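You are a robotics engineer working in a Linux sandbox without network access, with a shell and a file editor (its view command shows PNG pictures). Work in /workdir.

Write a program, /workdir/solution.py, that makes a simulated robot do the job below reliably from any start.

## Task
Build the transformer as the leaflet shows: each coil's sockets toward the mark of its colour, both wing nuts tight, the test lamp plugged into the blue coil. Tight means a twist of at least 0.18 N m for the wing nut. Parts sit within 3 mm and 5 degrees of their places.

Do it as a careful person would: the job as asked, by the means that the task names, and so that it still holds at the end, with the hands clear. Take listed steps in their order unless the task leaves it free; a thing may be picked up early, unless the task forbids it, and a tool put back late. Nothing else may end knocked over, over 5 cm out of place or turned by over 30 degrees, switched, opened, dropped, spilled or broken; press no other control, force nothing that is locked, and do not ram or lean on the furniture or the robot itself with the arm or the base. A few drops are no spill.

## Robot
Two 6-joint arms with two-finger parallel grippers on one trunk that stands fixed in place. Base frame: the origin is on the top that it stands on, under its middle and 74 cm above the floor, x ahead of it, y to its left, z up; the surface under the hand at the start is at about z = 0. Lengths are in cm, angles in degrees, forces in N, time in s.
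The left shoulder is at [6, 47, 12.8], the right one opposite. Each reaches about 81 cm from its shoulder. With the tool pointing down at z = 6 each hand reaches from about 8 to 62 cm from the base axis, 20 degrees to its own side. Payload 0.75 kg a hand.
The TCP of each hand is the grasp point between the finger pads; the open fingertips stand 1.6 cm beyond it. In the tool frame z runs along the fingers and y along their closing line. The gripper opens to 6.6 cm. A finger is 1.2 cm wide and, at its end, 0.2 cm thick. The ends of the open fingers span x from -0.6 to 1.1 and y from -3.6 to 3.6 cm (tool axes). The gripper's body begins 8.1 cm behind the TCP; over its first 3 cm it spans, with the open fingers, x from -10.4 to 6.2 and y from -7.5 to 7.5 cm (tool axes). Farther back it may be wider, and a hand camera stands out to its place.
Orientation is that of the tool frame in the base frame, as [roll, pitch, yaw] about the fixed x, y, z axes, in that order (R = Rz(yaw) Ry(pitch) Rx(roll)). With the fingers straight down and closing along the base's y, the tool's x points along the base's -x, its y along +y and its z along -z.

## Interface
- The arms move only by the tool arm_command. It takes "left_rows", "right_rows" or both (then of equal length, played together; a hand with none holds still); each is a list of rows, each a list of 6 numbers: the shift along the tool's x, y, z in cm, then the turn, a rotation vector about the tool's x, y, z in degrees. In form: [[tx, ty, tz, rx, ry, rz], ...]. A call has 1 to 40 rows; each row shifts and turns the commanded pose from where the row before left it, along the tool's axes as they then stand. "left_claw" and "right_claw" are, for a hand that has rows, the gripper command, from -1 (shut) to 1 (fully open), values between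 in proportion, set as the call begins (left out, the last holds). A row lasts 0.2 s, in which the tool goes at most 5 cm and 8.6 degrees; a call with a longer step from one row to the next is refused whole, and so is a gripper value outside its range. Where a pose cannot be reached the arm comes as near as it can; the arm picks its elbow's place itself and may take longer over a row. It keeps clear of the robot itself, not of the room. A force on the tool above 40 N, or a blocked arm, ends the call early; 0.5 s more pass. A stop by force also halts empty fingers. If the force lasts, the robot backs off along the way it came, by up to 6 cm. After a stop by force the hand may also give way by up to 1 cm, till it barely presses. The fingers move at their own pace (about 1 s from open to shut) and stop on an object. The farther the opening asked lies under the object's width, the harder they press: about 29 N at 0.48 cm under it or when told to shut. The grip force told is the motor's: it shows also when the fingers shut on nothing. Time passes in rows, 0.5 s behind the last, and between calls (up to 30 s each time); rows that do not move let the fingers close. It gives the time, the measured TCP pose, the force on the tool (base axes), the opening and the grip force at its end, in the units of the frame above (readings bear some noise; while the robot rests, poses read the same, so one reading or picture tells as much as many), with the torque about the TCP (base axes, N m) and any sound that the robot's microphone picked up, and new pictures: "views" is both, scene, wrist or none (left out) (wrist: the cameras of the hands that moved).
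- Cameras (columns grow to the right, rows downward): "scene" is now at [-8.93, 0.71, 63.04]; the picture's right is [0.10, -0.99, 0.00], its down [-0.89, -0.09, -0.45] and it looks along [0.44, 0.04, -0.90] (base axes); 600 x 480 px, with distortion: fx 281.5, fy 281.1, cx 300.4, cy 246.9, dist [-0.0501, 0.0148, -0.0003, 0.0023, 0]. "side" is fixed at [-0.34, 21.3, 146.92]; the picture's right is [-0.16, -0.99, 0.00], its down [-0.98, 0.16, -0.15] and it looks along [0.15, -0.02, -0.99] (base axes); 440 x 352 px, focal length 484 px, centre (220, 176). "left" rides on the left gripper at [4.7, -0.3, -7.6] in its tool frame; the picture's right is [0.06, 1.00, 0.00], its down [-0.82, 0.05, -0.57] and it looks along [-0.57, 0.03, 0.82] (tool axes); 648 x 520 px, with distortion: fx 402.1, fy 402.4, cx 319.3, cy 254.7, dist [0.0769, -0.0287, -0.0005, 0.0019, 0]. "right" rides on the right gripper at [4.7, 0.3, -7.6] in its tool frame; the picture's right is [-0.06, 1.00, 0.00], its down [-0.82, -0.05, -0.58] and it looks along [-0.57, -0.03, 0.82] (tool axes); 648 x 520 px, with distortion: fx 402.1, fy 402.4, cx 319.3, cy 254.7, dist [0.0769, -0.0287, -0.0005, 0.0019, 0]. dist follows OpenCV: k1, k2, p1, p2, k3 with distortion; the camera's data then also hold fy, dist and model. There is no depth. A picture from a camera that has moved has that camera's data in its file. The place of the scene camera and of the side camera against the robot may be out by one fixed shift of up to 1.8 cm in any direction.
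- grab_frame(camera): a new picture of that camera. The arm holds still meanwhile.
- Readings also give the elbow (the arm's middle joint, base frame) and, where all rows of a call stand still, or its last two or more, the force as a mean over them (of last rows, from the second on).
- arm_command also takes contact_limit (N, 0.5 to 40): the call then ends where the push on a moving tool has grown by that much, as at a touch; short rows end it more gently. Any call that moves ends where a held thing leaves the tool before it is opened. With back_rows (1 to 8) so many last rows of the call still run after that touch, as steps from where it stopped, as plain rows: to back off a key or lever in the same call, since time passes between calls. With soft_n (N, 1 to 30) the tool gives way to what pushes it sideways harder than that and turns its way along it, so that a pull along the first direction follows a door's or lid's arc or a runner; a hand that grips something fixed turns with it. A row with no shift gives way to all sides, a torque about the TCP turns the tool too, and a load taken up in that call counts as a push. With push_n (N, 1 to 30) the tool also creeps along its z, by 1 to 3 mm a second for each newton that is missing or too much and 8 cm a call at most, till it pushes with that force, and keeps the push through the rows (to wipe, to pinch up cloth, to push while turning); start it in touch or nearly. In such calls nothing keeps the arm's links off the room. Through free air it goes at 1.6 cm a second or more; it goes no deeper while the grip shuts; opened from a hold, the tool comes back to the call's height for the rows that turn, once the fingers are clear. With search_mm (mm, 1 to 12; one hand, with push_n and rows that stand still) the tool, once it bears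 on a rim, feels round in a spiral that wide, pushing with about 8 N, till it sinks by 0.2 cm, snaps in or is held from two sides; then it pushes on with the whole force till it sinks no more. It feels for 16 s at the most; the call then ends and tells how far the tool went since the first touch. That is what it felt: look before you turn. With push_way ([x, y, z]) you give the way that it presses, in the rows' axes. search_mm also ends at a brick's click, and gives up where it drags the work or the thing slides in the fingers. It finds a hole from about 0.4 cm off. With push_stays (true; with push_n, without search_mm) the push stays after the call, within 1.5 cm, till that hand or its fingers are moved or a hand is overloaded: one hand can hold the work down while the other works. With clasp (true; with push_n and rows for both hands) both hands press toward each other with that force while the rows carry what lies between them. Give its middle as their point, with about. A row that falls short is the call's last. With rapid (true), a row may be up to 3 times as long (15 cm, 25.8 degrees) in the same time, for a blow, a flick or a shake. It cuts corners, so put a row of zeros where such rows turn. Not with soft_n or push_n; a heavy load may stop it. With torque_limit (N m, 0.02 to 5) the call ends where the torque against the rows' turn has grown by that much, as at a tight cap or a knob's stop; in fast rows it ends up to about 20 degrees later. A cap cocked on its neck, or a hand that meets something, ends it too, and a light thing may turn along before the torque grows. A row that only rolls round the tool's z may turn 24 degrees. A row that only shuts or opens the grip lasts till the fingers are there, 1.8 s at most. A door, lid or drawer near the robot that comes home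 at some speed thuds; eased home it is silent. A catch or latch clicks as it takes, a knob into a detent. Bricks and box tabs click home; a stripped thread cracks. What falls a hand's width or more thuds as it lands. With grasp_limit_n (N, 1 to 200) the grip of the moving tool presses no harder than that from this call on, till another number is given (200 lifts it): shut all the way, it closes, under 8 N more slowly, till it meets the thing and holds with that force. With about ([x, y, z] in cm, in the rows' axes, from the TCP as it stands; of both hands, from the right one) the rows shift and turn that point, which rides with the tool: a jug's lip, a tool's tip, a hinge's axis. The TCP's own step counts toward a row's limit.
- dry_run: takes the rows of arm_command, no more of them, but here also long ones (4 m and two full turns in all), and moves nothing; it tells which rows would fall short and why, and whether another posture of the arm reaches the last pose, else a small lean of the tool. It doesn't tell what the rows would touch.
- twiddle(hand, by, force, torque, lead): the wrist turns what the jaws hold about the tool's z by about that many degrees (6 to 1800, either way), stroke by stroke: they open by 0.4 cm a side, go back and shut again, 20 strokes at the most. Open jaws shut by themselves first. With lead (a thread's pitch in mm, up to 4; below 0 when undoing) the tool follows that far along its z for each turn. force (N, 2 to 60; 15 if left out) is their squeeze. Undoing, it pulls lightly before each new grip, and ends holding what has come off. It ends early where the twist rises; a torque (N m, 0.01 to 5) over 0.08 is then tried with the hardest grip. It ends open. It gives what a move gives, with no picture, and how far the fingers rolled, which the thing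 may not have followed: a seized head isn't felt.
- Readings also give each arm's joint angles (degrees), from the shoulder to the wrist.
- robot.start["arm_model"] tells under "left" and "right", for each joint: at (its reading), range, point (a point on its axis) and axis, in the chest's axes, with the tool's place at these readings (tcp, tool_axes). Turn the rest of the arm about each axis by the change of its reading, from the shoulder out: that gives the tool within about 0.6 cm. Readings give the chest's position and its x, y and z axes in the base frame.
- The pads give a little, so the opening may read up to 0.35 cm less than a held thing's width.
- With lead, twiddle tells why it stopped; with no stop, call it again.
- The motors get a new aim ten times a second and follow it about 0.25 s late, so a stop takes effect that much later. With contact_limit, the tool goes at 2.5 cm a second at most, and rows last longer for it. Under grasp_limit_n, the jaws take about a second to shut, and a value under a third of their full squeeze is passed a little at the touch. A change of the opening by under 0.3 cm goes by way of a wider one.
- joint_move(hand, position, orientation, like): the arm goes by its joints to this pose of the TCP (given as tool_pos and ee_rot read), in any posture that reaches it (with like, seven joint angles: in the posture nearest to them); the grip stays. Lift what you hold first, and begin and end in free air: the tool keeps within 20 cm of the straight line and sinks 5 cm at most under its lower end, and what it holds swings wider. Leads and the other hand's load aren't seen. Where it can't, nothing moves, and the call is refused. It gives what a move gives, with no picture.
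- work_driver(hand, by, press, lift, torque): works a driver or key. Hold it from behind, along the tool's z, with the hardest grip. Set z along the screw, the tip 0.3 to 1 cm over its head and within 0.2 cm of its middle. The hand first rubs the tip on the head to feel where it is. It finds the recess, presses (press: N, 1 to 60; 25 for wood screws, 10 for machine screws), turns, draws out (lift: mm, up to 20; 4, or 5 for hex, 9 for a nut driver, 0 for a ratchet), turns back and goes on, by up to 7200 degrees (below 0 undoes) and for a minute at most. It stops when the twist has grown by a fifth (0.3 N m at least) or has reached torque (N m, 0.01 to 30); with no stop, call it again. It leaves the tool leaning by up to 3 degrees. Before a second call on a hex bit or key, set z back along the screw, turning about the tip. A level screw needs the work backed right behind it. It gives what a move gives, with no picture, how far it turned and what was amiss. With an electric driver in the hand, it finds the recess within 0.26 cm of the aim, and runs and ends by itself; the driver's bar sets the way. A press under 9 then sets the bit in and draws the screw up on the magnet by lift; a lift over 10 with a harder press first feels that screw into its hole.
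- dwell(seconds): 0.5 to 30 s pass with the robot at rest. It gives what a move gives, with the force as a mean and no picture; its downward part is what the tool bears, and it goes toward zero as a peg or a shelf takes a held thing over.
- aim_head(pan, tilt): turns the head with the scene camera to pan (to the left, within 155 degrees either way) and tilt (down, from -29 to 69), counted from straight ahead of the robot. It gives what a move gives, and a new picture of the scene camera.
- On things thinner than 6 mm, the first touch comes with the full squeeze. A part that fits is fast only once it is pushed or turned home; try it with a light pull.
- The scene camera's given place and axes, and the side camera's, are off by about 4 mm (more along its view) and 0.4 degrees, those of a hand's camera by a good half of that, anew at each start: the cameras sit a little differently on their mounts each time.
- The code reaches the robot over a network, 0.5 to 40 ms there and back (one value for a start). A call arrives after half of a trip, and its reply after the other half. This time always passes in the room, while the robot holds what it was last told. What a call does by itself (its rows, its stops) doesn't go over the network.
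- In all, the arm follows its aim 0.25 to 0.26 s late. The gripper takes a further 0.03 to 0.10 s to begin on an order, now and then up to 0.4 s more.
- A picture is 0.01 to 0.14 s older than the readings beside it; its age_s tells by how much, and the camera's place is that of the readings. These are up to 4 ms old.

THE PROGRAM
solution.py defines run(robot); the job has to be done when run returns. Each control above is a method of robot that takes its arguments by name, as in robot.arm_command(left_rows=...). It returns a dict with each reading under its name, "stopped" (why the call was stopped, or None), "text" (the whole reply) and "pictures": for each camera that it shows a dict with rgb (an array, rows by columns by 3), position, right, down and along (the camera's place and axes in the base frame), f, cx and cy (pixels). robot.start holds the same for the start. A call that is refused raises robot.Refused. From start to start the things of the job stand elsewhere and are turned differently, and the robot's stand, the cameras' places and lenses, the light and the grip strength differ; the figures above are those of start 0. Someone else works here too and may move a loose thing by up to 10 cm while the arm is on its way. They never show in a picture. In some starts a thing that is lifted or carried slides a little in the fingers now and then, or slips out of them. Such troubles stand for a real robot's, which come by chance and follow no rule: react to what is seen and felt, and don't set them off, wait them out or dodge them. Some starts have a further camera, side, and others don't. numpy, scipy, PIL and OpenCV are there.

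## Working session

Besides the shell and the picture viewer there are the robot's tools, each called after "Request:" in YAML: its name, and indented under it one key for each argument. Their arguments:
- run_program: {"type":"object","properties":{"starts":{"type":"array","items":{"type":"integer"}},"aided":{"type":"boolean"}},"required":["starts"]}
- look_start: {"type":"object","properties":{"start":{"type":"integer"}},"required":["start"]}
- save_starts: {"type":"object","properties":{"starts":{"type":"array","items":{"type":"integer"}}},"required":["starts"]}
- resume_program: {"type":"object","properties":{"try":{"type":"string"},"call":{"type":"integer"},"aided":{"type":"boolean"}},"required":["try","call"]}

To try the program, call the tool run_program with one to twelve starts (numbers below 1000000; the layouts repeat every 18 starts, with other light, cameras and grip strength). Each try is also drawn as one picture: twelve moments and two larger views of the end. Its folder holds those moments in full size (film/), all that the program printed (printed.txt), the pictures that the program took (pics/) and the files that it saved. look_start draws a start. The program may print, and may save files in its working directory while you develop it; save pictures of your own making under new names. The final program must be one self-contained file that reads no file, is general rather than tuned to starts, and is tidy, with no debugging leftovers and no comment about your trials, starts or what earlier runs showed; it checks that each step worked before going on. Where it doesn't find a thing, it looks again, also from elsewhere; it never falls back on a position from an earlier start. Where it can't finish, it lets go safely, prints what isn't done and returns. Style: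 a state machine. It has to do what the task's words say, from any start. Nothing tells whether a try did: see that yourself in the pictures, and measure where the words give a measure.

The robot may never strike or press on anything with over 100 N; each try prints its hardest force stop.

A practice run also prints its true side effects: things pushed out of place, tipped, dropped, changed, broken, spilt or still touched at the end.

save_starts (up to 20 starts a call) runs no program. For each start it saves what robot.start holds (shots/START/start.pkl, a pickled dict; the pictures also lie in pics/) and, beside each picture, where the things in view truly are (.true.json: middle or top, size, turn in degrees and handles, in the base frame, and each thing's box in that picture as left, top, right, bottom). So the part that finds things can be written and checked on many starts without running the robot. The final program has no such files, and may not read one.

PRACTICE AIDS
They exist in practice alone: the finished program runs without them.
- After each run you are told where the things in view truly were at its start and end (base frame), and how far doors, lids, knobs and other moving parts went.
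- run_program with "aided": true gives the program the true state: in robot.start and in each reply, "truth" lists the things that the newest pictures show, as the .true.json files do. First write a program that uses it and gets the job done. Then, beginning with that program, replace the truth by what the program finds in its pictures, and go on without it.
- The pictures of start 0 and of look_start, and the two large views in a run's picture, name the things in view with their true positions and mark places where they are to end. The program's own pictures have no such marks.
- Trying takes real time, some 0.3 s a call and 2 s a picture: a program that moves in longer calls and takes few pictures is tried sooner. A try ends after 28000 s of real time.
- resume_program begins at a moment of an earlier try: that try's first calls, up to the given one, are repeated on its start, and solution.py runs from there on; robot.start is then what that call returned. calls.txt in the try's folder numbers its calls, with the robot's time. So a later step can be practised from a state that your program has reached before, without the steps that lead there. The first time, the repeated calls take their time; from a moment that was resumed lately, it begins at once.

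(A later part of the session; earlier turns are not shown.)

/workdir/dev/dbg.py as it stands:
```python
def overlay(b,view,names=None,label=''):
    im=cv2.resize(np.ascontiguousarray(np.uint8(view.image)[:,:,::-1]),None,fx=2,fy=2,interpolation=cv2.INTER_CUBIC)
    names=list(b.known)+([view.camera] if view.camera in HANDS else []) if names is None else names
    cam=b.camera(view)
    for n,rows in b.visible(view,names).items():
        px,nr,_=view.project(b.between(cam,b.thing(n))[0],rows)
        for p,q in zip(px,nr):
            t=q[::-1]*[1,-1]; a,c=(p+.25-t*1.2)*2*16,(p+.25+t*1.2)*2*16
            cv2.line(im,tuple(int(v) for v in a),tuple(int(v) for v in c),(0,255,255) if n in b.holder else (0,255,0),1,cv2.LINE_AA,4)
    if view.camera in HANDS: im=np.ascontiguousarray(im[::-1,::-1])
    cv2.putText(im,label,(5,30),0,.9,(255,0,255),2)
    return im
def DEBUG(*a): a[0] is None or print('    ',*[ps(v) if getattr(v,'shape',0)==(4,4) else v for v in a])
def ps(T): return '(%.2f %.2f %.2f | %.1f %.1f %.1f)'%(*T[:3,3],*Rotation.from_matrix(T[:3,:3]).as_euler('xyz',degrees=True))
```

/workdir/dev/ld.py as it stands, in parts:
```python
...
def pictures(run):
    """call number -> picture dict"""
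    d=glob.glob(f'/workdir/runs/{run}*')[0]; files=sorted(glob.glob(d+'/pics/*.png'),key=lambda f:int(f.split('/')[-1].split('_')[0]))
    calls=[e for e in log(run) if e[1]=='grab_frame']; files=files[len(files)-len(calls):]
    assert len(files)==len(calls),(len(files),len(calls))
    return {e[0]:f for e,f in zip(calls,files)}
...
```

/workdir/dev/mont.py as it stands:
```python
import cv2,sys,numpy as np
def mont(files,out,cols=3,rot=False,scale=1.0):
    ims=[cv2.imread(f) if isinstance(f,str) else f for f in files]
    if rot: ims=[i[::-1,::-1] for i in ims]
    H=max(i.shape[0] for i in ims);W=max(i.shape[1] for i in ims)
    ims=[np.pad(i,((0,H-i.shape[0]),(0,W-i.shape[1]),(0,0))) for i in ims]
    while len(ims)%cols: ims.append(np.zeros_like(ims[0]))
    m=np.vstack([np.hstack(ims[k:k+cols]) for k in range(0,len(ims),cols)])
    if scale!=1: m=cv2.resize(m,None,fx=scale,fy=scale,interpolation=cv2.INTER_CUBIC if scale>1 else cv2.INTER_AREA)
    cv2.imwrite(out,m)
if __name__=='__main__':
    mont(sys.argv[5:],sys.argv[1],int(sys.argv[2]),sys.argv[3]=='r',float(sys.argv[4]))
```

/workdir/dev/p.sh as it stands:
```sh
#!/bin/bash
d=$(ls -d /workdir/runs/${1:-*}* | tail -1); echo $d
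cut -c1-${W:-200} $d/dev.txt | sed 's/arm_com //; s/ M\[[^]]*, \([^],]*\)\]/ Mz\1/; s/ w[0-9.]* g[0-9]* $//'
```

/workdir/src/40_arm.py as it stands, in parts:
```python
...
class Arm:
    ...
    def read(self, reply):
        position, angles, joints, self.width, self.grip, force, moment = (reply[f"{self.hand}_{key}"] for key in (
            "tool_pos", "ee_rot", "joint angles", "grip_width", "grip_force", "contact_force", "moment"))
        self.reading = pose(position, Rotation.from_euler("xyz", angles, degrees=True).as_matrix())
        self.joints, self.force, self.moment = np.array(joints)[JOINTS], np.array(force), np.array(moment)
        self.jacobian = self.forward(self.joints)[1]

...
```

```bash
cd /workdir && W=170 dev/p.sh 018_start0 | sed -n '236,330p'
```

```text
  #141 170s l p[21.67, 7.16, 10.48] F[2.6, -10.7, -7.1] Mz0.02
     level (-0.04 -0.10 1.89 | 0.0 -0.6 0.1)
  #142 171s l p[21.62, 7.15, 9.94] F[-1.2, 1.9, -4.2] Mz-0.01
     level (-0.10 -0.08 1.33 | 0.4 -0.5 -0.2)
  #143 172s l p[21.69, 7.17, 9.27] F[1.2, -2.6, -3.3] Mz0.0
     level (0.06 0.00 0.71 | -0.1 -1.1 0.2)
  #144 173s l p[21.72, 7.15, 8.72] F[-2.2, 6.1, -0.9] Mz-0.02
     level (0.06 0.01 0.15 | 0.2 -0.8 -0.1)
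  #145 174s l p[21.71, 7.14, 8.71] F[-1.5, 6.0, 5.0] Mz0.01
     level (0.05 -0.01 0.14 | 0.2 -0.8 -0.1)
  #146 175s l p[21.78, 7.04, 8.69] F[-3.7, 10.3, 9.4] Mz-0.12
     level (0.13 -0.12 0.13 | 0.1 -0.8 -0.0)
     held {'core': array([ 0.67, 52.6 ])}
  #147 look left stand 0.74/56 blue coil 0.86/6 | core (0.73 -3.52 5.89 | -177.9 -7.8 -179.7)
     end (0.04 -0.09 -0.02 | -0.3 -0.7 0.0)
   TRUE iron core [21.6, 2.9, 6.4] -90.0 0 [2.8, 10.0]
   TRUE core stand [20.4, 3.0, 7.2] -90.0 0 [1.0, 13.4]
== STATE 147 release core
  #148 177s l p[21.75, 6.85, 8.4] F[-1.7, 2.9, 4.8] Mz0.05
  #149 179s l p[21.81, 6.76, 14.74] F[0.1, -0.9, -4.2] Mz-0.04
  #150 180s l p[21.68, 6.68, 14.98] F[0.4, -2.8, -2.2] Mz0.0
  #151 look left stand 0.74/79 blue coil 0.86/17 clamp bar 0.93/9 core 0.72/112
     released (0.08 -0.07 0.06 | -0.3 -0.4 0.0)
== STATE 151 choose core
   TRUE iron core [21.6, 2.9, 6.4] -90.0 0 [2.8, 10.0]
   TRUE core stand [20.4, 3.0, 7.2] -90.0 0 [1.0, 13.4]
== STATE 151 confirm core
== STATE 151 choose core
     grasp left (0.00 0.00 3.82 | 180.0 0.0 90.0) core (0.00 3.70 2.00 | 0.0 0.0 0.0)
== STATE 151 pick red coil
  #152 184s l p[21.41, 28.15, 10.7] F[3.5, -4.1, 1.2] Mz-0.02
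  #153 look left stand 0.78/216 blue coil 0.93/146 core 0.58/31 red coil 0.85/136
  #154 186s l p[21.15, 28.26, 5.55] F[0.7, -0.4, 4.0] Mz-0.05
  #155 look left stand 0.75/39 blue coil 0.82/151 red coil 0.75/107
  #156 188s l p[21.06, 28.2, 4.98] F[-1.4, 1.7, 1.2] Mz-0.02
  #157 190s l p[21.02, 28.18, 4.93] F[0.0, 0.6, -0.9] Mz0.05
  #158 191s l p[21.09, 28.18, 7.84] F[0.3, 0.4, -5.2] Mz0.02
     held {'red coil': array([ 0.73, 97.6 ])}
  #159 look left stand 0.78/134 blue coil 0.92/114 | red coil (0.09 0.01 3.81 | 179.8 0.6 90.3)
   TRUE red coil [19.6, 27.7, 6.0] -82.0 1 [3.8, 8.2]
   TRUE core stand [20.4, 3.0, 7.2] -90.0 0 [1.0, 13.4]
== STATE 159 place red coil
  #160 195s l p[21.68, 6.53, 14.74] F[0.6, -1.1, 0.0] Mz0.0
     held {'red coil': array([ 0.71, 97.6 ])}
  #161 look left stand 0.24/74 clamp bar 0.90/85 yoke 0.85/76 lamp 0.86/13 first nut 0.68/82 second nut 0.66/80 | red coil (0.09 0.01 3.83 | -179.8 0.5 90.4)
Trouble at the red coil: the stand isn't where it was.
   TRUE red coil [20.0, 6.2, 12.7] -90.0 1 [10.6, 14.9]
   TRUE core stand [20.4, 3.0, 7.2] -90.0 0 [1.0, 13.4]
== STATE 161 recover red coil
  #162 197s l p[21.62, 6.66, 16.24] F[-0.3, 0.0, -5.6] Mz-0.03
   TRUE red coil [19.9, 6.3, 14.2] -90.0 1 [12.1, 16.4]
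   TRUE core stand [20.4, 3.0, 7.2] -90.0 0 [1.0, 13.4]
== STATE 162 put_down red coil
  #163 201s l p[27.96, 5.92, 7.59] F[-1.9, 4.6, -0.7] Mz0.04
  #164 look left core 0.82/61 | red coil (0.08 0.01 3.80 | 179.8 0.5 90.4)
  #165 203s l p[28.37, 5.79, 6.66] F[-0.5, 1.1, 12.1] Mz-0.02
  #166 204s l p[28.48, 5.77, 6.57] F[-2.5, 5.9, 7.5] Mz0.0
     level (0.16 0.31 1.63 | 0.0 -0.4 0.1)
  #167 205s l p[28.55, 5.76, 6.54] F[-2.7, 7.0, 9.0] Mz-0.05
     level (0.15 0.34 1.60 | -0.7 -0.2 0.1)
   TRUE red coil [28.3, 6.8, 4.7] -179.0 9 [2.2, 7.2]
   TRUE core stand [20.4, 3.0, 7.2] -90.0 0 [1.0, 13.4]
== STATE 167 release red coil
  #168 206s l p[28.36, 5.85, 5.94] F[0.7, -1.1, 2.6] Mz0.02
  #169 208s l p[28.4, 5.81, 11.6] F[0.7, -0.8, -3.5] Mz0.02
  #170 209s l p[28.5, 5.85, 11.88] F[-1.0, -0.1, -4.4] Mz0.02
  #171 look left clamp bar 0.88/7 core 0.74/97 red coil 0.50/130
   TRUE red coil [28.8, 6.8, 4.1] -180.0 27 [1.0, 7.1]
Trouble at the red coil: the red coil isn't where it was.
   TRUE red coil [28.8, 6.8, 4.1] -180.0 27 [1.0, 7.1]
   TRUE core stand [20.4, 3.0, 7.2] -90.0 0 [1.0, 13.4]
== STATE 171 recover red coil
== STATE 171 locate red coil
  #172 214s l p[29.76, 32.16, 26.65] F[1.1, -1.1, -3.7] Mz-0.02
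  #173 216s r p[30.66, -31.98, 25.74] F[-4.6, -2.6, -3.7] Mz0.02
== STATE 175 survey red coil
  #176 232s l p[23.94, 30.52, 24.14] F[2.6, -2.9, 3.5] Mz0.05
  #177 234s r p[24.32, -23.39, 24.11] F[0.1, 0.0, 2.3] Mz-0.05
  #180 look scene stand 0.77/302 blue coil 0.74/177 clamp bar 0.64/102 core 0.73/97 yoke 0.71/96 lamp 0.93/37 first nut 0.55/84 second nut 0.64/85
  #180 look right stand 0.74/314 blue coil 0.82/128 clamp bar 0.72/100 core 0.70/77 yoke 0.83/94 lamp 0.76/39 first nut 0.75/76 second nut 0.73/76
  #180 look left stand 0.72/312 blue coil 0.88/146 clamp bar 0.83/104 core 0.63/77 yoke 0.77/96 lamp 0.91/13 first nut 0.65/82 second nut 0.71/80
     support {'stand': 0.98, 'blue coil': 1.3, 'clamp bar': 1.0, 'core': 0.59, 'yoke': 1.1, 'lamp': 1.08, 'first nut': 0.71, 'second nut': 0.84} 
  #181 243s l p[14.54, 28.45, 23.11] F[1.7, -3.6, 2.0] Mz-0.01
  #182 245s r p[15.08, -21.2, 22.88] F[1.2, 5.2, 2.0] Mz0.01
  #185 look scene stand 0.77/299 blue coil 0.74/177 clamp bar 0.66/102 core 0.72/97 yoke 0.79/11 lamp 0.93/37 first nut 0.51/84 second nut 0.60/86
  #185 look right stand 0.76/288 blue coil 0.79/141 clamp bar 0.77/77 core 0.71/88 yoke 0.86/57 lamp 0.91/16 first nut 0.75/83 second nut 0.74/84
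  #185 look left stand 0.74/290 blue coil 0.83/137 clamp bar 0.70/61 core 0.70/88 yoke 0.77/96 lamp 0.73/36 first nut 0.68/85 second nut 0.66/83
     support {'stand': 0.96, 'blue coil': 1.23, 'clamp bar': 0.72, 'core': 0.69, 'yoke': 0.7, 'lamp': 1.07, 'first nut': 0.75, 'second nut': 0.81} 
  #186 254s l p[34.82, 28.0, 22.65] F[-4.4, 3.2, -3.5] Mz0.06
  #187 256s r p[34.86, -21.44, 22.57] F[-3.5, -4.6, -3.1] Mz0.0
  #190 look scene stand 0.76/299 blue coil 0.73/177 clamp bar 0.65/102 core 0.73/97 yoke 0.68/96 lamp 0.91/37 first nut 0.55/84 second nut 0.60/84
  #190 look right stand 0.75/111 blue coil 0.77/104 clamp bar 0.73/54 core 0.72/80 yoke 0.82/75 lamp 0.91/13 first nut 0.77/81
  #190 look left stand 0.75/135 blue coil 0.84/46 clamp bar 0.73/104 core 0.74/95 yoke 0.78/94 lamp 0.72/30 first nut 0.76/42 second nut 0.60/39
     support {'stand': 0.59, 'blue coil': 0.83, 'clamp bar': 0.76, 'core': 0.73, 'yoke': 0.99, 'lamp': 0.95, 'first nut': 0.69, 'second nut': 0.29} 
  #191 265s l p[23.64, 19.36, 25.02] F[0.3, -0.3, -3.0] Mz-0.04
```

```bash
cd /workdir && python dev/mont.py /tmp/m.jpg 2 n 0.62 runs/018_start0/o0161l.jpg runs/018_start0/o0164l.jpg runs/018_start0/o0171l.jpg runs/018_start0/o0180l.jpg
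```

```text
(no output)
```

View /tmp/m.jpg

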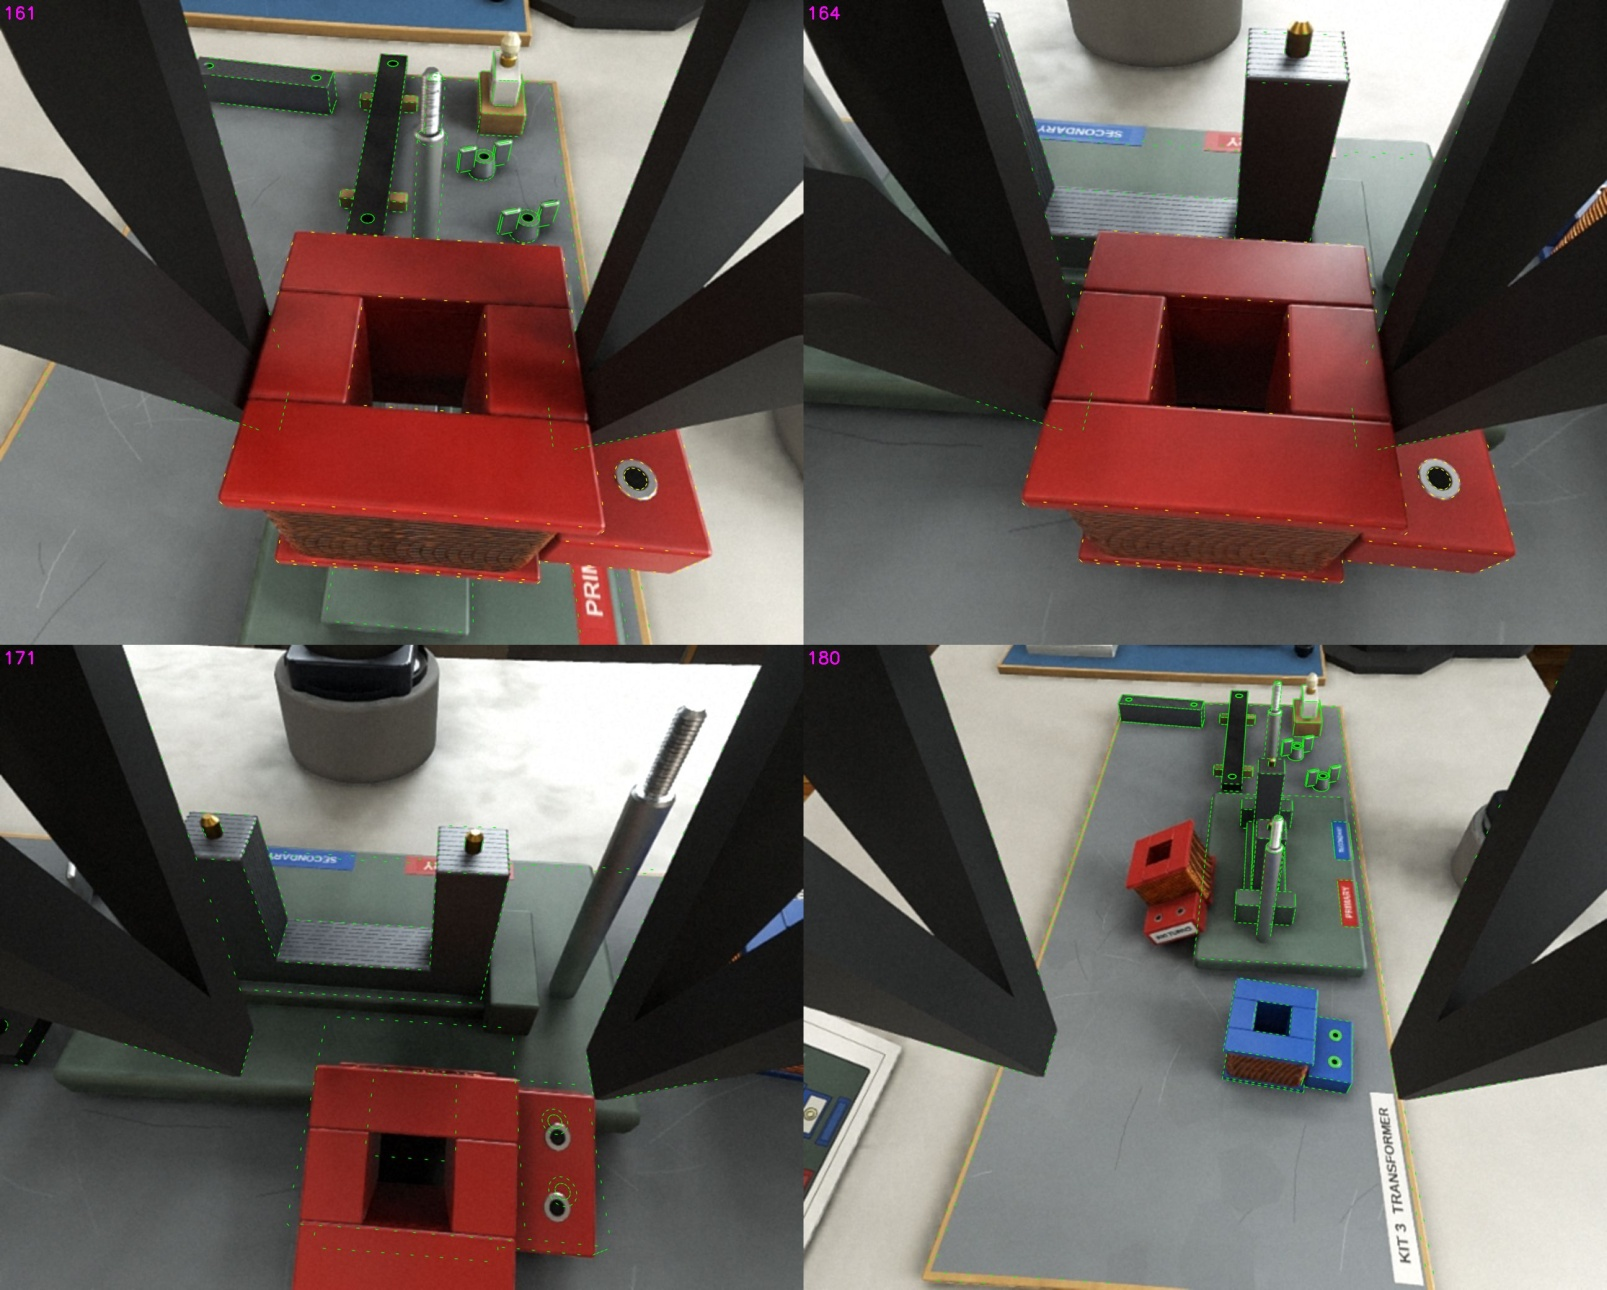

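```bash
cd /workdir && W=190 dev/p.sh 018_start1 > /tmp/l.txt; grep -n "Trouble\|STATE" /tmp/l.txt | sed -n '28,70p' | cut -c1-90 | paste - - ; n=$(grep -n "pick lamp" /tmp/l.txt | head -1 | cut -d: -f1); sed -n "$((n-2)),$((n+75))p" /tmp/l.txt
```

```text
276:== STATE 146 pick clamp bar	288:== STATE 154 place clamp bar
328:== STATE 176 release clamp bar	334:== STATE 180 choose clamp bar
337:== STATE 180 confirm clamp bar	338:== STATE 180 choose clamp bar
340:== STATE 180 pick first nut	353:== STATE 188 put_down first nut
368:== STATE 195 release first nut	374:== STATE 199 choose first nut
376:== STATE 199 pick first nut	390:== STATE 208 place first nut
417:== STATE 221 screw first nut	497:== STATE 285 tighten first nut
501:Trouble at the first nut: the first nut isn't on its stud.	505:== STATE 288 recover first nut
508:== STATE 290 survey first nut	533:== STATE 300 choose first nut
535:== STATE 300 pick first nut	547:== STATE 308 screw first nut
552:== STATE 309 tighten first nut	577:== STATE 326 confirm first nut
578:== STATE 326 choose first nut	580:== STATE 326 pick second nut
595:== STATE 336 place second nut	620:== STATE 348 screw second nut
701:== STATE 413 tighten second nut	729:== STATE 435 confirm second nut
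730:== STATE 435 choose second nut	732:== STATE 435 pick lamp
744:Trouble at the lamp: the lamp has slipped.	747:== STATE 445 recover lamp
750:== STATE 447 survey lamp	794:== STATE 482 choose lamp
796:== STATE 482 pick lamp	801:Trouble at the lamp: the lamp isn't where it was.
804:== STATE 485 recover lamp	805:== STATE 485 survey lamp
821:== STATE 495 choose lamp	822:Trouble at the lamp: no grasp takes the lamp to its place.
825:== STATE 495 recover lamp	826:== STATE 495 survey lamp
833:== STATE 500 choose lamp	
== STATE 435 choose second nut
     grasp right (0.00 0.00 1.94 | 180.0 0.0 180.0) blue coil (-4.19 0.00 1.70 | 0.0 0.0 0.0)
== STATE 435 pick lamp
  #436 647s r p[21.91, -22.5, 9.41] F[3.4, 6.3, 0.7] Mz0.04
  #437 look right lamp 0.91/27
  #438 648s r p[21.97, -22.1, 5.09] F[0.3, -0.1, 3.3] Mz-0.01
  #439 look right lamp 0.89/27
  #440 650s r p[21.91, -22.16, 4.63] F[1.5, 1.0, 2.3] Mz0.09
  #441 650s r p[21.9, -22.17, 4.62] F[2.1, 1.1, 1.0] Mz0.07
  #442 652s r p[21.83, -22.13, 4.62] F[1.7, 1.7, 0.7] Mz0.03
  #443 653s r p[21.76, -22.09, 4.6] F[1.1, 1.9, 4.7] Mz0.07
  #444 655s r p[21.88, -22.0, 7.1] F[-1.2, -0.8, 1.0] Mz0.01
     held {'lamp': array([ 0.68, 20.  ])}
  #445 look right  | lamp (0.80 -0.02 2.23 | -179.7 0.1 -179.9)
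Trouble at the lamp: the lamp has slipped.
   TRUE test lamp [22.1, -22.5, 3.9] -91.0 1 [1.4, 6.3]
   TRUE core stand [25.4, 3.0, 7.2] -90.0 0 [1.0, 13.4]
== STATE 445 recover lamp
  #446 657s r p[21.98, -22.02, 7.12] F[0.4, -0.7, -1.6] Mz-0.01
  #447 659s r p[22.07, -21.82, 12.1] F[0.2, -0.2, -4.2] Mz-0.02
== STATE 447 survey lamp
  #448 660s l p[28.83, 30.5, 23.53] F[-3.5, 3.4, -3.2] Mz-0.03
  #449 663s r p[28.88, -23.37, 23.93] F[-4.4, -3.4, -3.9] Mz-0.05
  #452 look scene stand 0.63/191 red coil 0.62/134 blue coil 0.63/142 clamp bar 0.71/61 core 0.57/16 yoke 0.69/29 first nut 0.35/66 second nut 0.46/84
  #452 look right stand 0.82/145 red coil 0.87/113 blue coil 0.85/125 clamp bar 0.85/54 yoke 0.59/21 first nut 0.57/84 second nut 0.63/72
  #452 look left stand 0.61/149 red coil 0.76/119 blue coil 0.66/113 clamp bar 0.82/56 yoke 0.65/20 first nut 0.55/83 second nut 0.49/65
     support {'stand': 0.42, 'red coil': 0.89, 'blue coil': 0.84, 'clamp bar': 0.66, 'core': 0.02, 'yoke': 0.18, 'first nut': 0.28, 'second nut': 0.33} 
  #453 669s l p[19.51, 27.39, 22.99] F[2.7, -3.4, 2.9] Mz0.02
  #454 671s r p[19.07, -21.8, 22.96] F[4.2, 4.8, 3.3] Mz0.05
  #457 look scene stand 0.62/206 red coil 0.62/134 blue coil 0.63/143 clamp bar 0.71/61 core 0.60/16 yoke 0.68/29 first nut 0.30/66 second nut 0.48/84
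  #457 look right stand 0.79/169 red coil 0.81/113 blue coil 0.80/115 clamp bar 0.83/60 core 0.66/7 yoke 0.81/27 first nut 0.56/82 second nut 0.71/74
  #457 look left stand 0.70/167 red coil 0.75/117 blue coil 0.71/112 clamp bar 0.76/61 core 0.46/8 yoke 0.63/27 first nut 0.52/73 second nut 0.39/56
     support {'stand': 0.49, 'red coil': 0.82, 'blue coil': 0.8, 'clamp bar': 0.65, 'core': 0.05, 'yoke': 0.27, 'first nut': 0.19, 'second nut': 0.35} 
  #458 677s l p[39.8, 28.81, 22.64] F[-6.6, 2.1, -4.3] Mz-0.01
  #459 679s r p[39.68, -21.17, 23.0] F[-6.8, -4.9, -3.4] Mz0.02
  #462 look scene stand 0.60/206 red coil 0.62/134 blue coil 0.62/143 clamp bar 0.72/61 core 0.58/16 yoke 0.69/29 first nut 0.31/66 second nut 0.51/84
  #462 look right stand 0.73/29 red coil 0.76/27 blue coil 0.67/26 clamp bar 0.75/39 yoke 0.67/27 first nut 0.60/73
  #462 look left stand 0.51/31 red coil 0.66/30 blue coil 0.58/27 clamp bar 0.69/46 yoke 0.54/28 first nut 0.80/7 second nut 0.54/65
     support {'stand': 0.17, 'red coil': 0.33, 'blue coil': 0.31, 'clamp bar': 0.46, 'core': 0.02, 'yoke': 0.21, 'first nut': 0.14, 'second nut': 0.22} 
  #463 685s l p[29.1, 18.56, 25.15] F[-0.4, 0.2, -4.2] Mz0.01
  #464 687s r p[27.91, -12.48, 24.66] F[-1.6, -3.6, -4.2] Mz0.04
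  #467 look scene stand 0.58/206 red coil 0.62/134 blue coil 0.61/144 clamp bar 0.73/61 core 0.60/16 yoke 0.69/29 first nut 0.34/66 second nut 0.41/84
  #467 look right stand 0.87/127 red coil 0.87/116 blue coil 0.87/121 clamp bar 0.84/62 yoke 0.75/25 first nut 0.71/77 second nut 0.73/64
  #467 look left stand 0.69/134 red coil 0.79/120 blue coil 0.72/116 clamp bar 0.80/53 yoke 0.59/21 first nut 0.78/84 second nut 0.48/71
     support {'stand': 0.41, 'red coil': 0.93, 'blue coil': 0.88, 'clamp bar': 0.68, 'core': 0.03, 'yoke': 0.22, 'first nut': 0.62, 'second nut': 0.32} 
  #468 692s l p[20.08, 16.32, 22.66] F[3.2, -6.9, 2.3] Mz-0.03
  #469 693s r p[19.16, -10.9, 23.08] F[3.4, 7.4, 3.5] Mz0.02
  #472 look scene stand 0.59/207 red coil 0.63/133 blue coil 0.62/144 clamp bar 0.73/61 core 0.58/16 yoke 0.70/29 first nut 0.31/66 second nut 0.49/84
  #472 look right stand 0.81/173 red coil 0.81/116 blue coil 0.79/116 clamp bar 0.76/56 core 0.64/7 yoke 0.79/27 first nut 0.64/80 second nut 0.80/67
  #472 look left stand 0.73/170 red coil 0.76/116 blue coil 0.72/116 clamp bar 0.65/57 core 0.47/7 yoke 0.63/27 first nut 0.82/50 second nut 0.42/79
     support {'stand': 0.5, 'red coil': 0.85, 'blue coil': 0.81, 'clamp bar': 0.54, 'core': 0.04, 'yoke': 0.27, 'first nut': 0.4, 'second nut': 0.43} 
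  #473 699s l p[37.92, 17.37, 22.33] F[-6.2, 5.7, -3.6] Mz-0.01
  #474 701s r p[37.17, -10.42, 23.56] F[-6.8, -8.3, -5.1] Mz0.01
  #477 look scene stand 0.62/207 red coil 0.63/133 blue coil 0.61/145 clamp bar 0.73/61 core 0.67/16 yoke 0.70/29 first nut 0.37/66 second nut 0.38/84
  #477 look right stand 0.72/39 red coil 0.77/26 blue coil 0.63/8 clamp bar 0.73/20 yoke 0.71/13 first nut 0.63/78
  #477 look left stand 0.64/31 red coil 0.54/11 blue coil 0.55/27 clamp bar 0.61/22 yoke 0.55/16 second nut 0.57/74
     support {'stand': 0.2, 'red coil': 0.3, 'blue coil': 0.26, 'clamp bar': 0.31, 'core': 0.04, 'yoke': 0.16, 'first nut': 0.19, 'second nut': 0.13} 
  #478 707s l p[27.86, 39.19, 25.01] F[4.3, -1.8, 1.5] Mz0.01
  #479 710s r p[29.04, -32.22, 25.02] F[4.9, 2.6, 2.1] Mz0.01
  #482 look scene stand 0.63/208 red coil 0.64/132 blue coil 0.63/145 clamp bar 0.73/61 core 0.57/16 yoke 0.70/29 first nut 0.33/66 second nut 0.48/84
  #482 look right stand 0.74/150 red coil 0.84/114 blue coil 0.85/126 clamp bar 0.83/54 yoke 0.68/25 first nut 0.61/42 second nut 0.63/71
  #482 look left stand 0.58/149 red coil 0.75/122 blue coil 0.66/111 clamp bar 0.81/53 yoke 0.85/18 first nut 0.54/85 second nut 0.52/15
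     support {'stand': 0.39, 'red coil': 0.87, 'blue coil': 0.84, 'clamp bar': 0.64, 'core': 0.02, 'yoke': 0.25, 'first nut': 0.19, 'second nut': 0.3} 
     cand lamp right 0.20 (19.49 -2.02 2.67 | -0.0 0.0 -0.3)
== STATE 482 choose lamp
     grasp right (-0.50 0.00 2.24 | 180.0 20.0 180.0) blue coil (-4.19 0.00 1.70 | 0.0 0.0 0.0)
== STATE 482 pick lamp
  #483 715s l p[29.09, 38.05, 23.87] F[-4.1, 1.7, -2.2] Mz-0.04
  #484 718s r p[18.23, -1.4, 10.07] F[0.0, -7.4, -1.0] Mz0.03
  #485 look right stand 0.71/117 red coil 0.77/34 blue coil 0.80/152 clamp bar 0.55/37 core 0.64/10 yoke 0.59/17 second nut 0.61/65 lamp 0.42/33
   TRUE test lamp [22.1, -22.5, 3.8] -91.0 0 [1.3, 6.2]
Trouble at the lamp: the lamp isn't where it was.
   TRUE test lamp [22.1, -22.5, 3.8] -91.0 0 [1.3, 6.2]
   TRUE core stand [25.4, 3.0, 7.2] -90.0 0 [1.0, 13.4]
== STATE 485 recover lamp
== STATE 485 survey lamp
  #486 720s l p[29.42, 29.86, 24.19] F[-4.2, 3.3, -3.7] Mz0.01
  #487 723s r p[29.01, -23.64, 23.97] F[-0.4, 1.2, -3.4] Mz-0.04
```

```bash
cd /workdir && python dev/mont.py /tmp/m.jpg 2 n 0.62 runs/018_start1/o0439r.jpg runs/018_start1/o0445r.jpg runs/018_start1/o0452r.jpg runs/018_start1/o0482r.jpg; sed -n '495,535p' /tmp/l.txt | cut -c1-170; tail -22 /tmp/l.txt | cut -c1-120
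```

```text
   TRUE wing nut [23.3, -16.2, 2.0] -160.0 0 [1.0, 3.0]
   TRUE core stand [25.4, 2.9, 7.2] -90.0 0 [1.0, 13.4]
== STATE 285 tighten first nut
  #286 420s l p[26.76, 10.71, 14.34] F[0.1, 0.7, -0.1] Mz-0.01
  #287 422s l p[26.77, 10.72, 14.34] F[-1.6, 2.6, -1.0] Mz-0.03
  #288 look left stand 0.52/11 red coil 0.64/16 clamp bar 0.75/27 yoke 0.76/6 first nut 0.64/83
Trouble at the first nut: the first nut isn't on its stud.
   TRUE wing nut [26.6, 10.7, 13.2] -152.0 0 [12.2, 14.2]
   TRUE wing nut [23.3, -16.2, 2.0] -160.0 0 [1.0, 3.0]
   TRUE core stand [25.4, 2.9, 7.2] -90.0 0 [1.0, 13.4]
== STATE 288 recover first nut
  #289 423s l p[26.78, 10.72, 14.37] F[-2.4, 3.1, -1.7] Mz0.01
  #290 425s l p[26.75, 10.61, 19.64] F[0.5, 1.0, -3.8] Mz0.02
== STATE 290 survey first nut
  #291 429s l p[28.6, 30.24, 24.21] F[4.0, -4.0, 2.3] Mz0.02
  #292 430s r p[28.93, -23.24, 23.97] F[-5.0, -4.4, -3.0] Mz0.0
  #295 look scene stand 0.64/207 red coil 0.62/133 blue coil 0.61/141 clamp bar 0.51/95 core 0.59/16 yoke 0.62/29 lamp 0.80/37 second nut 0.54/84
  #295 look right stand 0.79/165 red coil 0.86/115 blue coil 0.87/125 clamp bar 0.59/81 yoke 0.57/16 lamp 0.86/37 second nut 0.79/76
  #295 look left stand 0.66/150 red coil 0.75/124 blue coil 0.73/114 clamp bar 0.58/95 yoke 0.78/13 lamp 0.60/23 second nut 0.67/67
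     support {'stand': 0.47, 'red coil': 0.88, 'blue coil': 0.89, 'clamp bar': 0.42, 'core': 0.03, 'yoke': 0.15, 'lamp': 0.96, 'second nut': 0.7} 
     cand first nut left 0.13 (26.40 10.77 12.26 | 0.2 0.3 116.0)
     cand first nut left 0.13 (26.40 10.77 12.26 | 0.2 0.2 116.6)
     cand first nut left 0.14 (26.39 10.77 12.27 | 0.1 0.2 117.3)
     cand first nut left 0.13 (26.39 10.77 12.27 | 0.1 0.2 117.3)
     cand first nut left 0.14 (26.39 10.77 12.26 | 0.0 0.3 117.8)
     cand first nut left 0.13 (26.39 10.77 12.27 | 0.0 0.2 117.8)
     cand first nut left 0.13 (26.39 10.77 12.26 | 0.0 0.3 118.2)
  #296 434s l p[19.28, 27.72, 23.32] F[2.9, -3.1, 3.1] Mz-0.03
  #297 436s r p[19.24, -21.76, 23.15] F[3.9, 5.3, 3.6] Mz0.04
  #300 look scene stand 0.64/208 red coil 0.62/133 blue coil 0.62/142 clamp bar 0.52/93 core 0.60/16 yoke 0.62/29 lamp 0.83/37 second nut 0.53/84
  #300 look right stand 0.80/184 red coil 0.82/112 blue coil 0.78/121 clamp bar 0.58/94 core 0.65/7 yoke 0.78/27 lamp 0.87/16 second nut 0.75/83
  #300 look left stand 0.66/186 red coil 0.79/110 blue coil 0.70/108 clamp bar 0.54/94 core 0.47/8 yoke 0.58/28 lamp 0.59/23 second nut 0.58/85
     support {'stand': 0.53, 'red coil': 0.84, 'blue coil': 0.78, 'clamp bar': 0.4, 'core': 0.05, 'yoke': 0.23, 'lamp': 0.74, 'second nut': 0.66} 
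     cand first nut left 0.13 (26.39 10.71 12.23 | -0.0 -0.2 117.9)
     cand first nut left 0.14 (26.40 10.73 12.24 | 0.1 -0.4 118.2)
     cand first nut left 0.18 (26.41 10.73 12.22 | -0.4 -0.7 119.5)
     cand first nut left 0.15 (26.40 10.73 12.25 | 0.1 -0.4 118.5)
     cand first nut left 0.16 (26.41 10.72 12.22 | -0.6 -0.7 120.0)
== STATE 300 choose first nut
     grasp left (0.00 0.00 1.97 | 180.0 0.0 0.0) stand (0.00 7.80 9.40 | 0.0 0.0 135.0)
== STATE 300 pick first nut
Trouble at the lamp: no grasp takes the lamp to its place.
   TRUE test lamp [22.1, -22.5, 3.8] -91.0 0 [1.3, 6.2]
== STATE 509 recover lamp
== STATE 509 survey lamp
  #512 look scene stand 0.62/205 red coil 0.64/133 blue coil 0.63/145 clamp bar 0.74/61 core 0.59/16 yoke 0.70/29 lamp 0
  #512 look right stand 0.80/138 red coil 0.86/115 blue coil 0.85/124 clamp bar 0.85/48 yoke 0.55/12 lamp 0.59/0 first n
  #512 look left stand 0.57/139 red coil 0.65/117 blue coil 0.62/113 clamp bar 0.84/44 yoke 0.52/11 lamp 0.41/2 first nu
     support {'stand': 0.38, 'red coil': 0.8, 'blue coil': 0.81, 'clamp bar': 0.61, 'core': 0.03, 'yoke': 0.12, 'lamp': 
== STATE 512 choose lamp
Trouble at the lamp: no grasp takes the lamp to its place.
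   TRUE test lamp [22.1, -22.5, 3.8] -91.0 0 [1.3, 6.2]
== STATE 512 recover lamp
== STATE 512 survey lamp
  #515 look scene stand 0.61/205 red coil 0.64/133 blue coil 0.63/145 clamp bar 0.74/61 core 0.56/16 yoke 0.70/29 lamp 0
  #515 look right stand 0.80/138 red coil 0.86/115 blue coil 0.86/124 clamp bar 0.85/48 yoke 0.59/12 lamp 0.60/0 first n
  #515 look left stand 0.61/139 red coil 0.69/117 blue coil 0.62/113 clamp bar 0.86/43 yoke 0.59/10 lamp 0.44/2 first nu
     support {'stand': 0.39, 'red coil': 0.84, 'blue coil': 0.81, 'clamp bar': 0.61, 'core': 0.02, 'yoke': 0.13, 'lamp':
== STATE 515 choose lamp
Trouble at the lamp: no grasp takes the lamp to its place.
== STATE 515 give_up lamp
Not done: lamp
cpu 901.089467899
```

View /tmp/m.jpg

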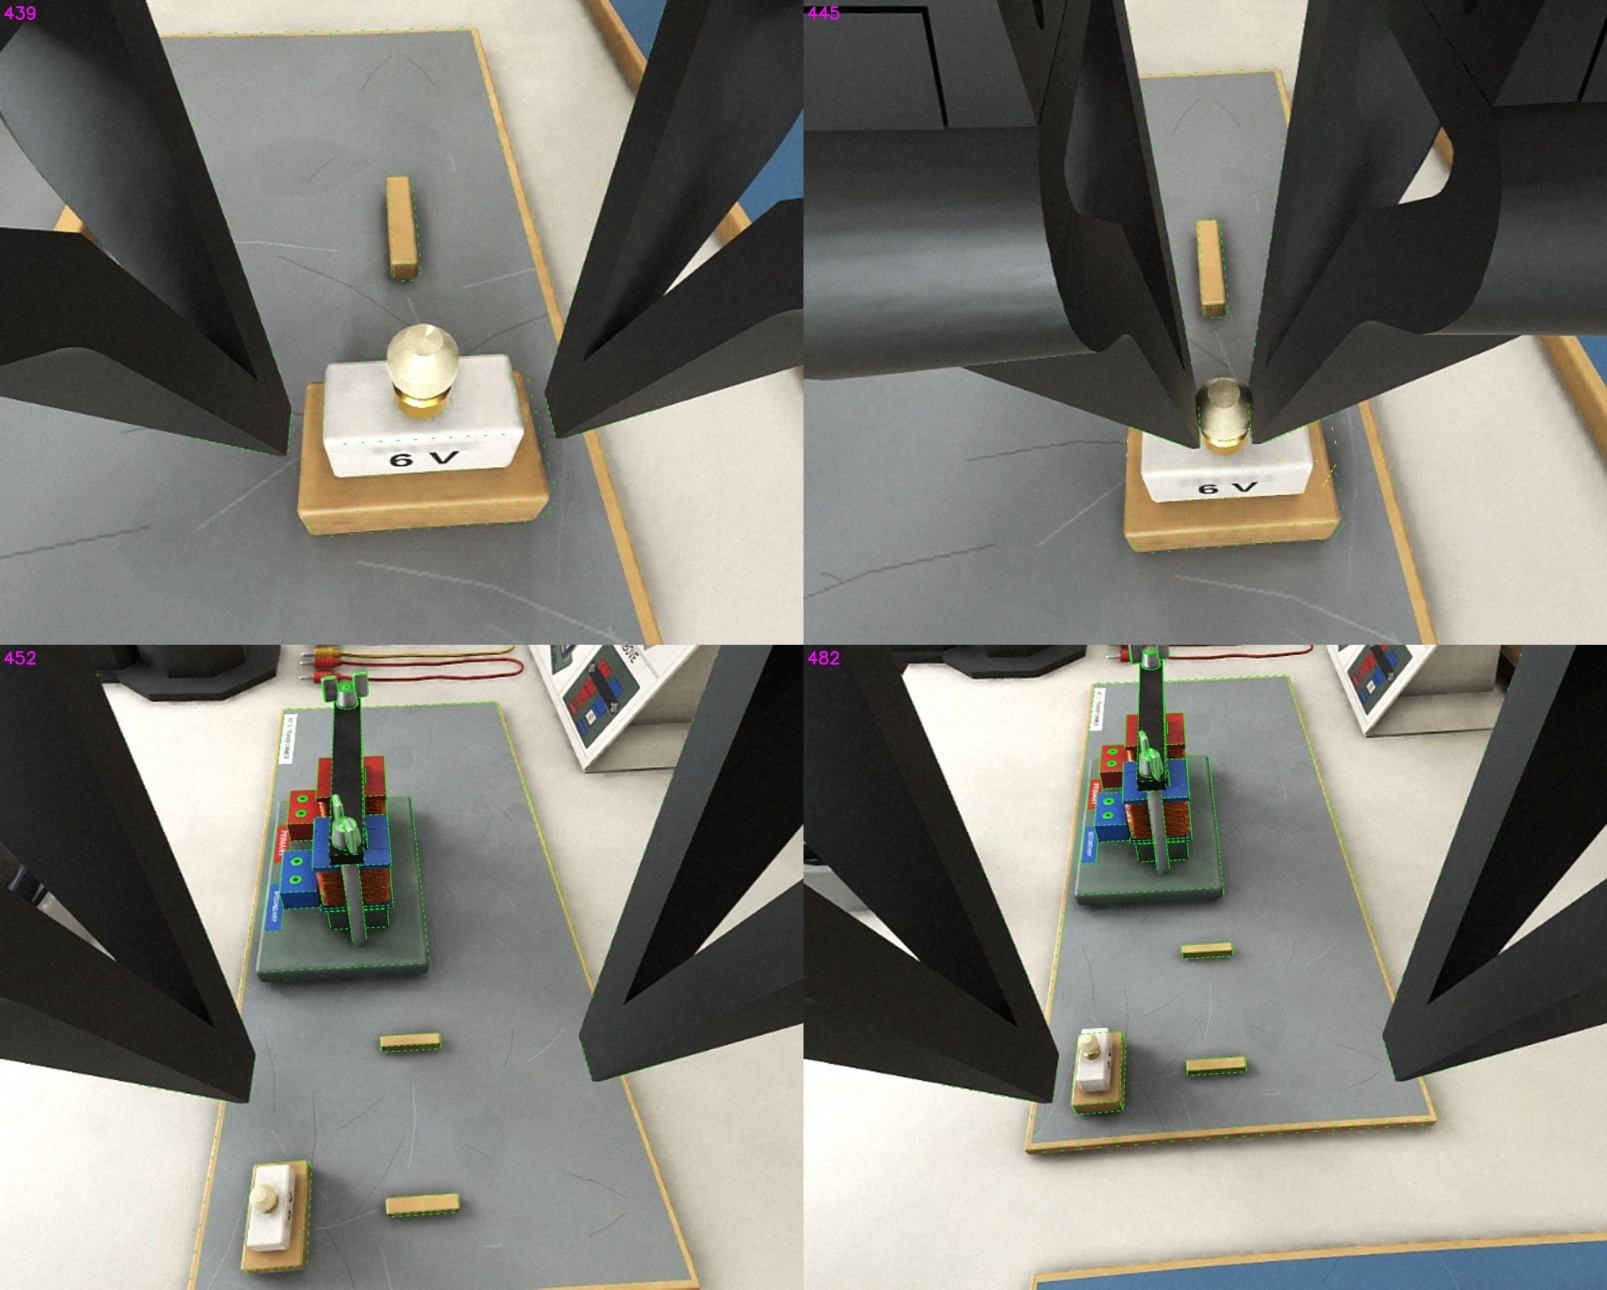

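```bash
cd /workdir && for s in 4 5 6 7 8; do echo "=== $s"; W=150 dev/p.sh 018_start$s | grep -v "TRUE core stand" | grep -B6 -A2 "^Trouble" | sed 's/F\[.*//' ; done | cut -c1-150; grep -h "cpu" runs/018*/dev.txt
```

```text
=== 4
  #17 52s l p[35.46, 16.0, 7.87] 
     held {'core': array([ 0.9, 52.6])}
  #18 look left blue coil 0.86/39 | core (-0.08 -3.68 5.63 | 179.8 -1.0 -0.2)
   TRUE iron core [35.3, 19.8, 6.0] -90.0 1 [2.3, 9.6]
== STATE 18 place core
  #19 54s l p[33.45, 12.64, 13.83] 
Trouble at the core: the left arm was stopped: stopped in row 9 (left hand): the held thing left the tool; the commanded pose is now the measured one.
   TRUE iron core [34.4, 18.6, 4.6] -80.0 0 [1.0, 8.2]
== STATE 19 recover core
--
     grasp right (0.00 0.00 1.97 | 180.0 0.0 90.0) core (0.00 0.00 6.60 | 0.0 0.0 180.0)
== STATE 147 pick yoke
  #148 199s l p[29.21, 33.13, 24.75] 
  #149 202s r p[38.05, -27.21, 7.74] 
  #150 look right yoke 0.09/63
   TRUE iron yoke [38.4, -22.2, 2.0] 3.0 0 [1.0, 3.0]
Trouble at the yoke: the yoke isn't where it was.
   TRUE iron yoke [38.4, -22.2, 2.0] 3.0 0 [1.0, 3.0]
== STATE 150 recover yoke
=== 5
  #276 394s r p[20.88, -16.69, 7.9] 
  #277 look right stand 0.33/5 lamp 0.76/23 second nut 0.75/56
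  #278 396s r p[21.14, -16.55, 3.53] 
  #279 look right stand 0.41/0 lamp 0.90/8 second nut 0.50/78
   TRUE wing nut [20.9, -16.0, 2.0] -160.0 0 [1.0, 3.0]
   TRUE wing nut [26.6, -9.8, 13.2] 103.0 0 [12.2, 14.2]
Trouble at the second nut: the second nut isn't where it was.
   TRUE wing nut [20.9, -16.0, 2.0] -160.0 0 [1.0, 3.0]
   TRUE wing nut [26.6, -9.8, 13.2] 103.0 0 [12.2, 14.2]
--
  #291 look right stand 0.44/0 lamp 0.90/8 second nut 0.55/76
  #292 420s r p[21.14, -16.62, 2.92] 
  #293 422s r p[21.17, -16.57, 2.94] 
  #294 424s r p[21.31, -16.64, 5.49] 
     held {'second nut': array([ 0.38, 53.6 ])}
  #295 look right stand 0.62/1 lamp 0.72/23 | second nut (-0.07 -0.00 1.91 | 180.0 -10.1 0.0)
Trouble at the second nut: the second nut has slipped.
   TRUE wing nut [21.1, -16.0, 4.5] -159.0 0 [3.5, 5.6]
   TRUE wing nut [26.6, -9.8, 13.2] 103.0 0 [12.2, 14.2]
--
== STATE 324 pick second nut
  #325 469s r p[29.09, -37.08, 23.81] 
  #326 474s l p[35.29, 0.23, 7.14] 
  #327 look left stand 0.49/5 red coil 0.65/4 second nut 0.02/68
   TRUE wing nut [34.5, -4.4, 2.0] 115.0 0 [1.0, 3.0]
   TRUE wing nut [26.6, -9.8, 13.2] 103.0 0 [12.2, 14.2]
Trouble at the second nut: the second nut isn't where it was.
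   TRUE wing nut [34.5, -4.4, 2.0] 115.0 0 [1.0, 3.0]
   TRUE wing nut [26.6, -9.8, 13.2] 103.0 0 [12.2, 14.2]
=== 6
== STATE 112 choose red coil
     grasp left (0.00 0.21 3.78 | 180.0 20.0 90.0) core (0.00 -3.70 2.00 | 0.0 0.0 0.0)
== STATE 112 pick blue coil
  #113 156s l p[26.39, 13.68, 9.82] 
  #114 look left stand 0.68/143 red coil 0.72/134 clamp bar 0.68/46 core 0.65/25 yoke 0.57/96 lamp 0.79/18 first nut 0.55/38 second nut 0.84/13 blue c
   TRUE blue coil [29.8, 12.6, 3.1] -90.0 0 [1.0, 5.2]
Trouble at the blue coil: the blue coil isn't where it was.
   TRUE blue coil [29.8, 12.6, 3.1] -90.0 0 [1.0, 5.2]
== STATE 114 recover blue coil
--
  #221 look right stand 0.06/0 second nut 0.65/77 first nut 0.54/62
  #222 282s r p[20.97, -16.32, 3.1] 
  #223 284s r p[20.91, -16.2, 3.11] 
  #224 285s r p[20.73, -16.36, 5.58] 
     held {'first nut': array([ 0.42, 55.6 ])}
  #225 look right stand 0.07/0 lamp 0.66/12 second nut 0.70/77 | first nut (-0.31 0.00 2.00 | 180.0 -10.5 -0.0)
Trouble at the first nut: the first nut has slipped.
   TRUE wing nut [20.7, -16.2, 4.5] -160.0 0 [3.5, 5.5]
   TRUE wing nut [23.3, -21.2, 2.0] -160.0 0 [1.0, 3.0]
--
   TRUE wing nut [23.3, -21.2, 2.0] -160.0 0 [1.0, 3.0]
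== STATE 276 screw first nut
  #277 358s l p[26.9, 5.48, 14.38] 
  #278 359s l p[26.9, 5.48, 14.39] 
  #279 362s l p[26.79, 5.52, 14.28] 
  #280 look left stand 0.44/38 red coil 0.63/36 blue coil 0.62/13 clamp bar 0.59/28 core 0.70/4 yoke 0.74/15 first nut 0.56/73
Trouble at the first nut: the first nut isn't on its stud.
   TRUE wing nut [26.6, 5.8, 13.8] -90.0 0 [12.8, 14.8]
   TRUE wing nut [23.3, -21.2, 2.0] -160.0 0 [1.0, 3.0]
=== 7
  #276 405s r p[21.01, -15.98, 2.84] 
  #277 406s r p[20.89, -15.96, 2.86] 
  #278 407s r p[20.87, -16.02, 2.88] 
  #279 409s r p[20.94, -15.95, 5.63] 
     held {'second nut': array([ 0.35, 54.5 ])}
  #280 look right stand 0.64/0 lamp 0.64/15 | second nut (-0.11 0.00 1.96 | 180.0 -10.8 0.0)
Trouble at the second nut: the second nut has slipped.
   TRUE wing nut [21.0, -15.9, 4.8] -160.0 1 [3.7, 5.8]
   TRUE wing nut [26.6, -9.8, 13.2] 105.0 0 [12.2, 14.2]
=== 8
  #191 look right stand 0.17/0 second nut 0.72/77 first nut 0.61/63
  #192 257s r p[20.89, -16.05, 2.82] 
  #193 259s r p[20.79, -15.97, 2.85] 
  #194 260s r p[20.8, -15.91, 5.68] 
     held {'first nut': array([ 0.44, 61.9 ])}
  #195 look right stand 0.12/0 lamp 0.76/14 second nut 0.74/77 | first nut (-0.23 0.00 1.89 | -180.0 -10.2 -0.0)
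Trouble at the first nut: the first nut has slipped.
   TRUE wing nut [20.9, -16.0, 4.8] -160.0 1 [3.8, 5.9]
   TRUE wing nut [23.3, -21.2, 2.0] -160.0 0 [1.0, 3.0]
cpu 360.148434957
cpu 901.089467899
cpu 69.814579576
cpu 80.394147346
cpu 84.218061952
cpu 94.034305954
cpu 76.747895903
cpu 77.384284395
```

```bash
cd /workdir && cat > /tmp/d.py <<'E'
exec(open('/workdir/dev/ld.py').read())
ims=[]
for st,n,c in ((5,279,'r'),(5,295,'r'),(7,280,'r'),(6,280,'l'),(1,288,'l'),(8,195,'r')):
    run='018_start%d'%st
    o=cv2.imread(f'/workdir/runs/{run}/o{n:04d}{c}.jpg')
    raw=cv2.resize(cv2.imread(pictures(run)[n])[::-1,::-1],None,fx=2,fy=2,interpolation=cv2.INTER_CUBIC)
    ims+= [o[420:860,430:900],raw[420:860,430:900]]
mont(ims,'/tmp/m.jpg',4)
E
python /tmp/d.py
```

```text
(no output)
```

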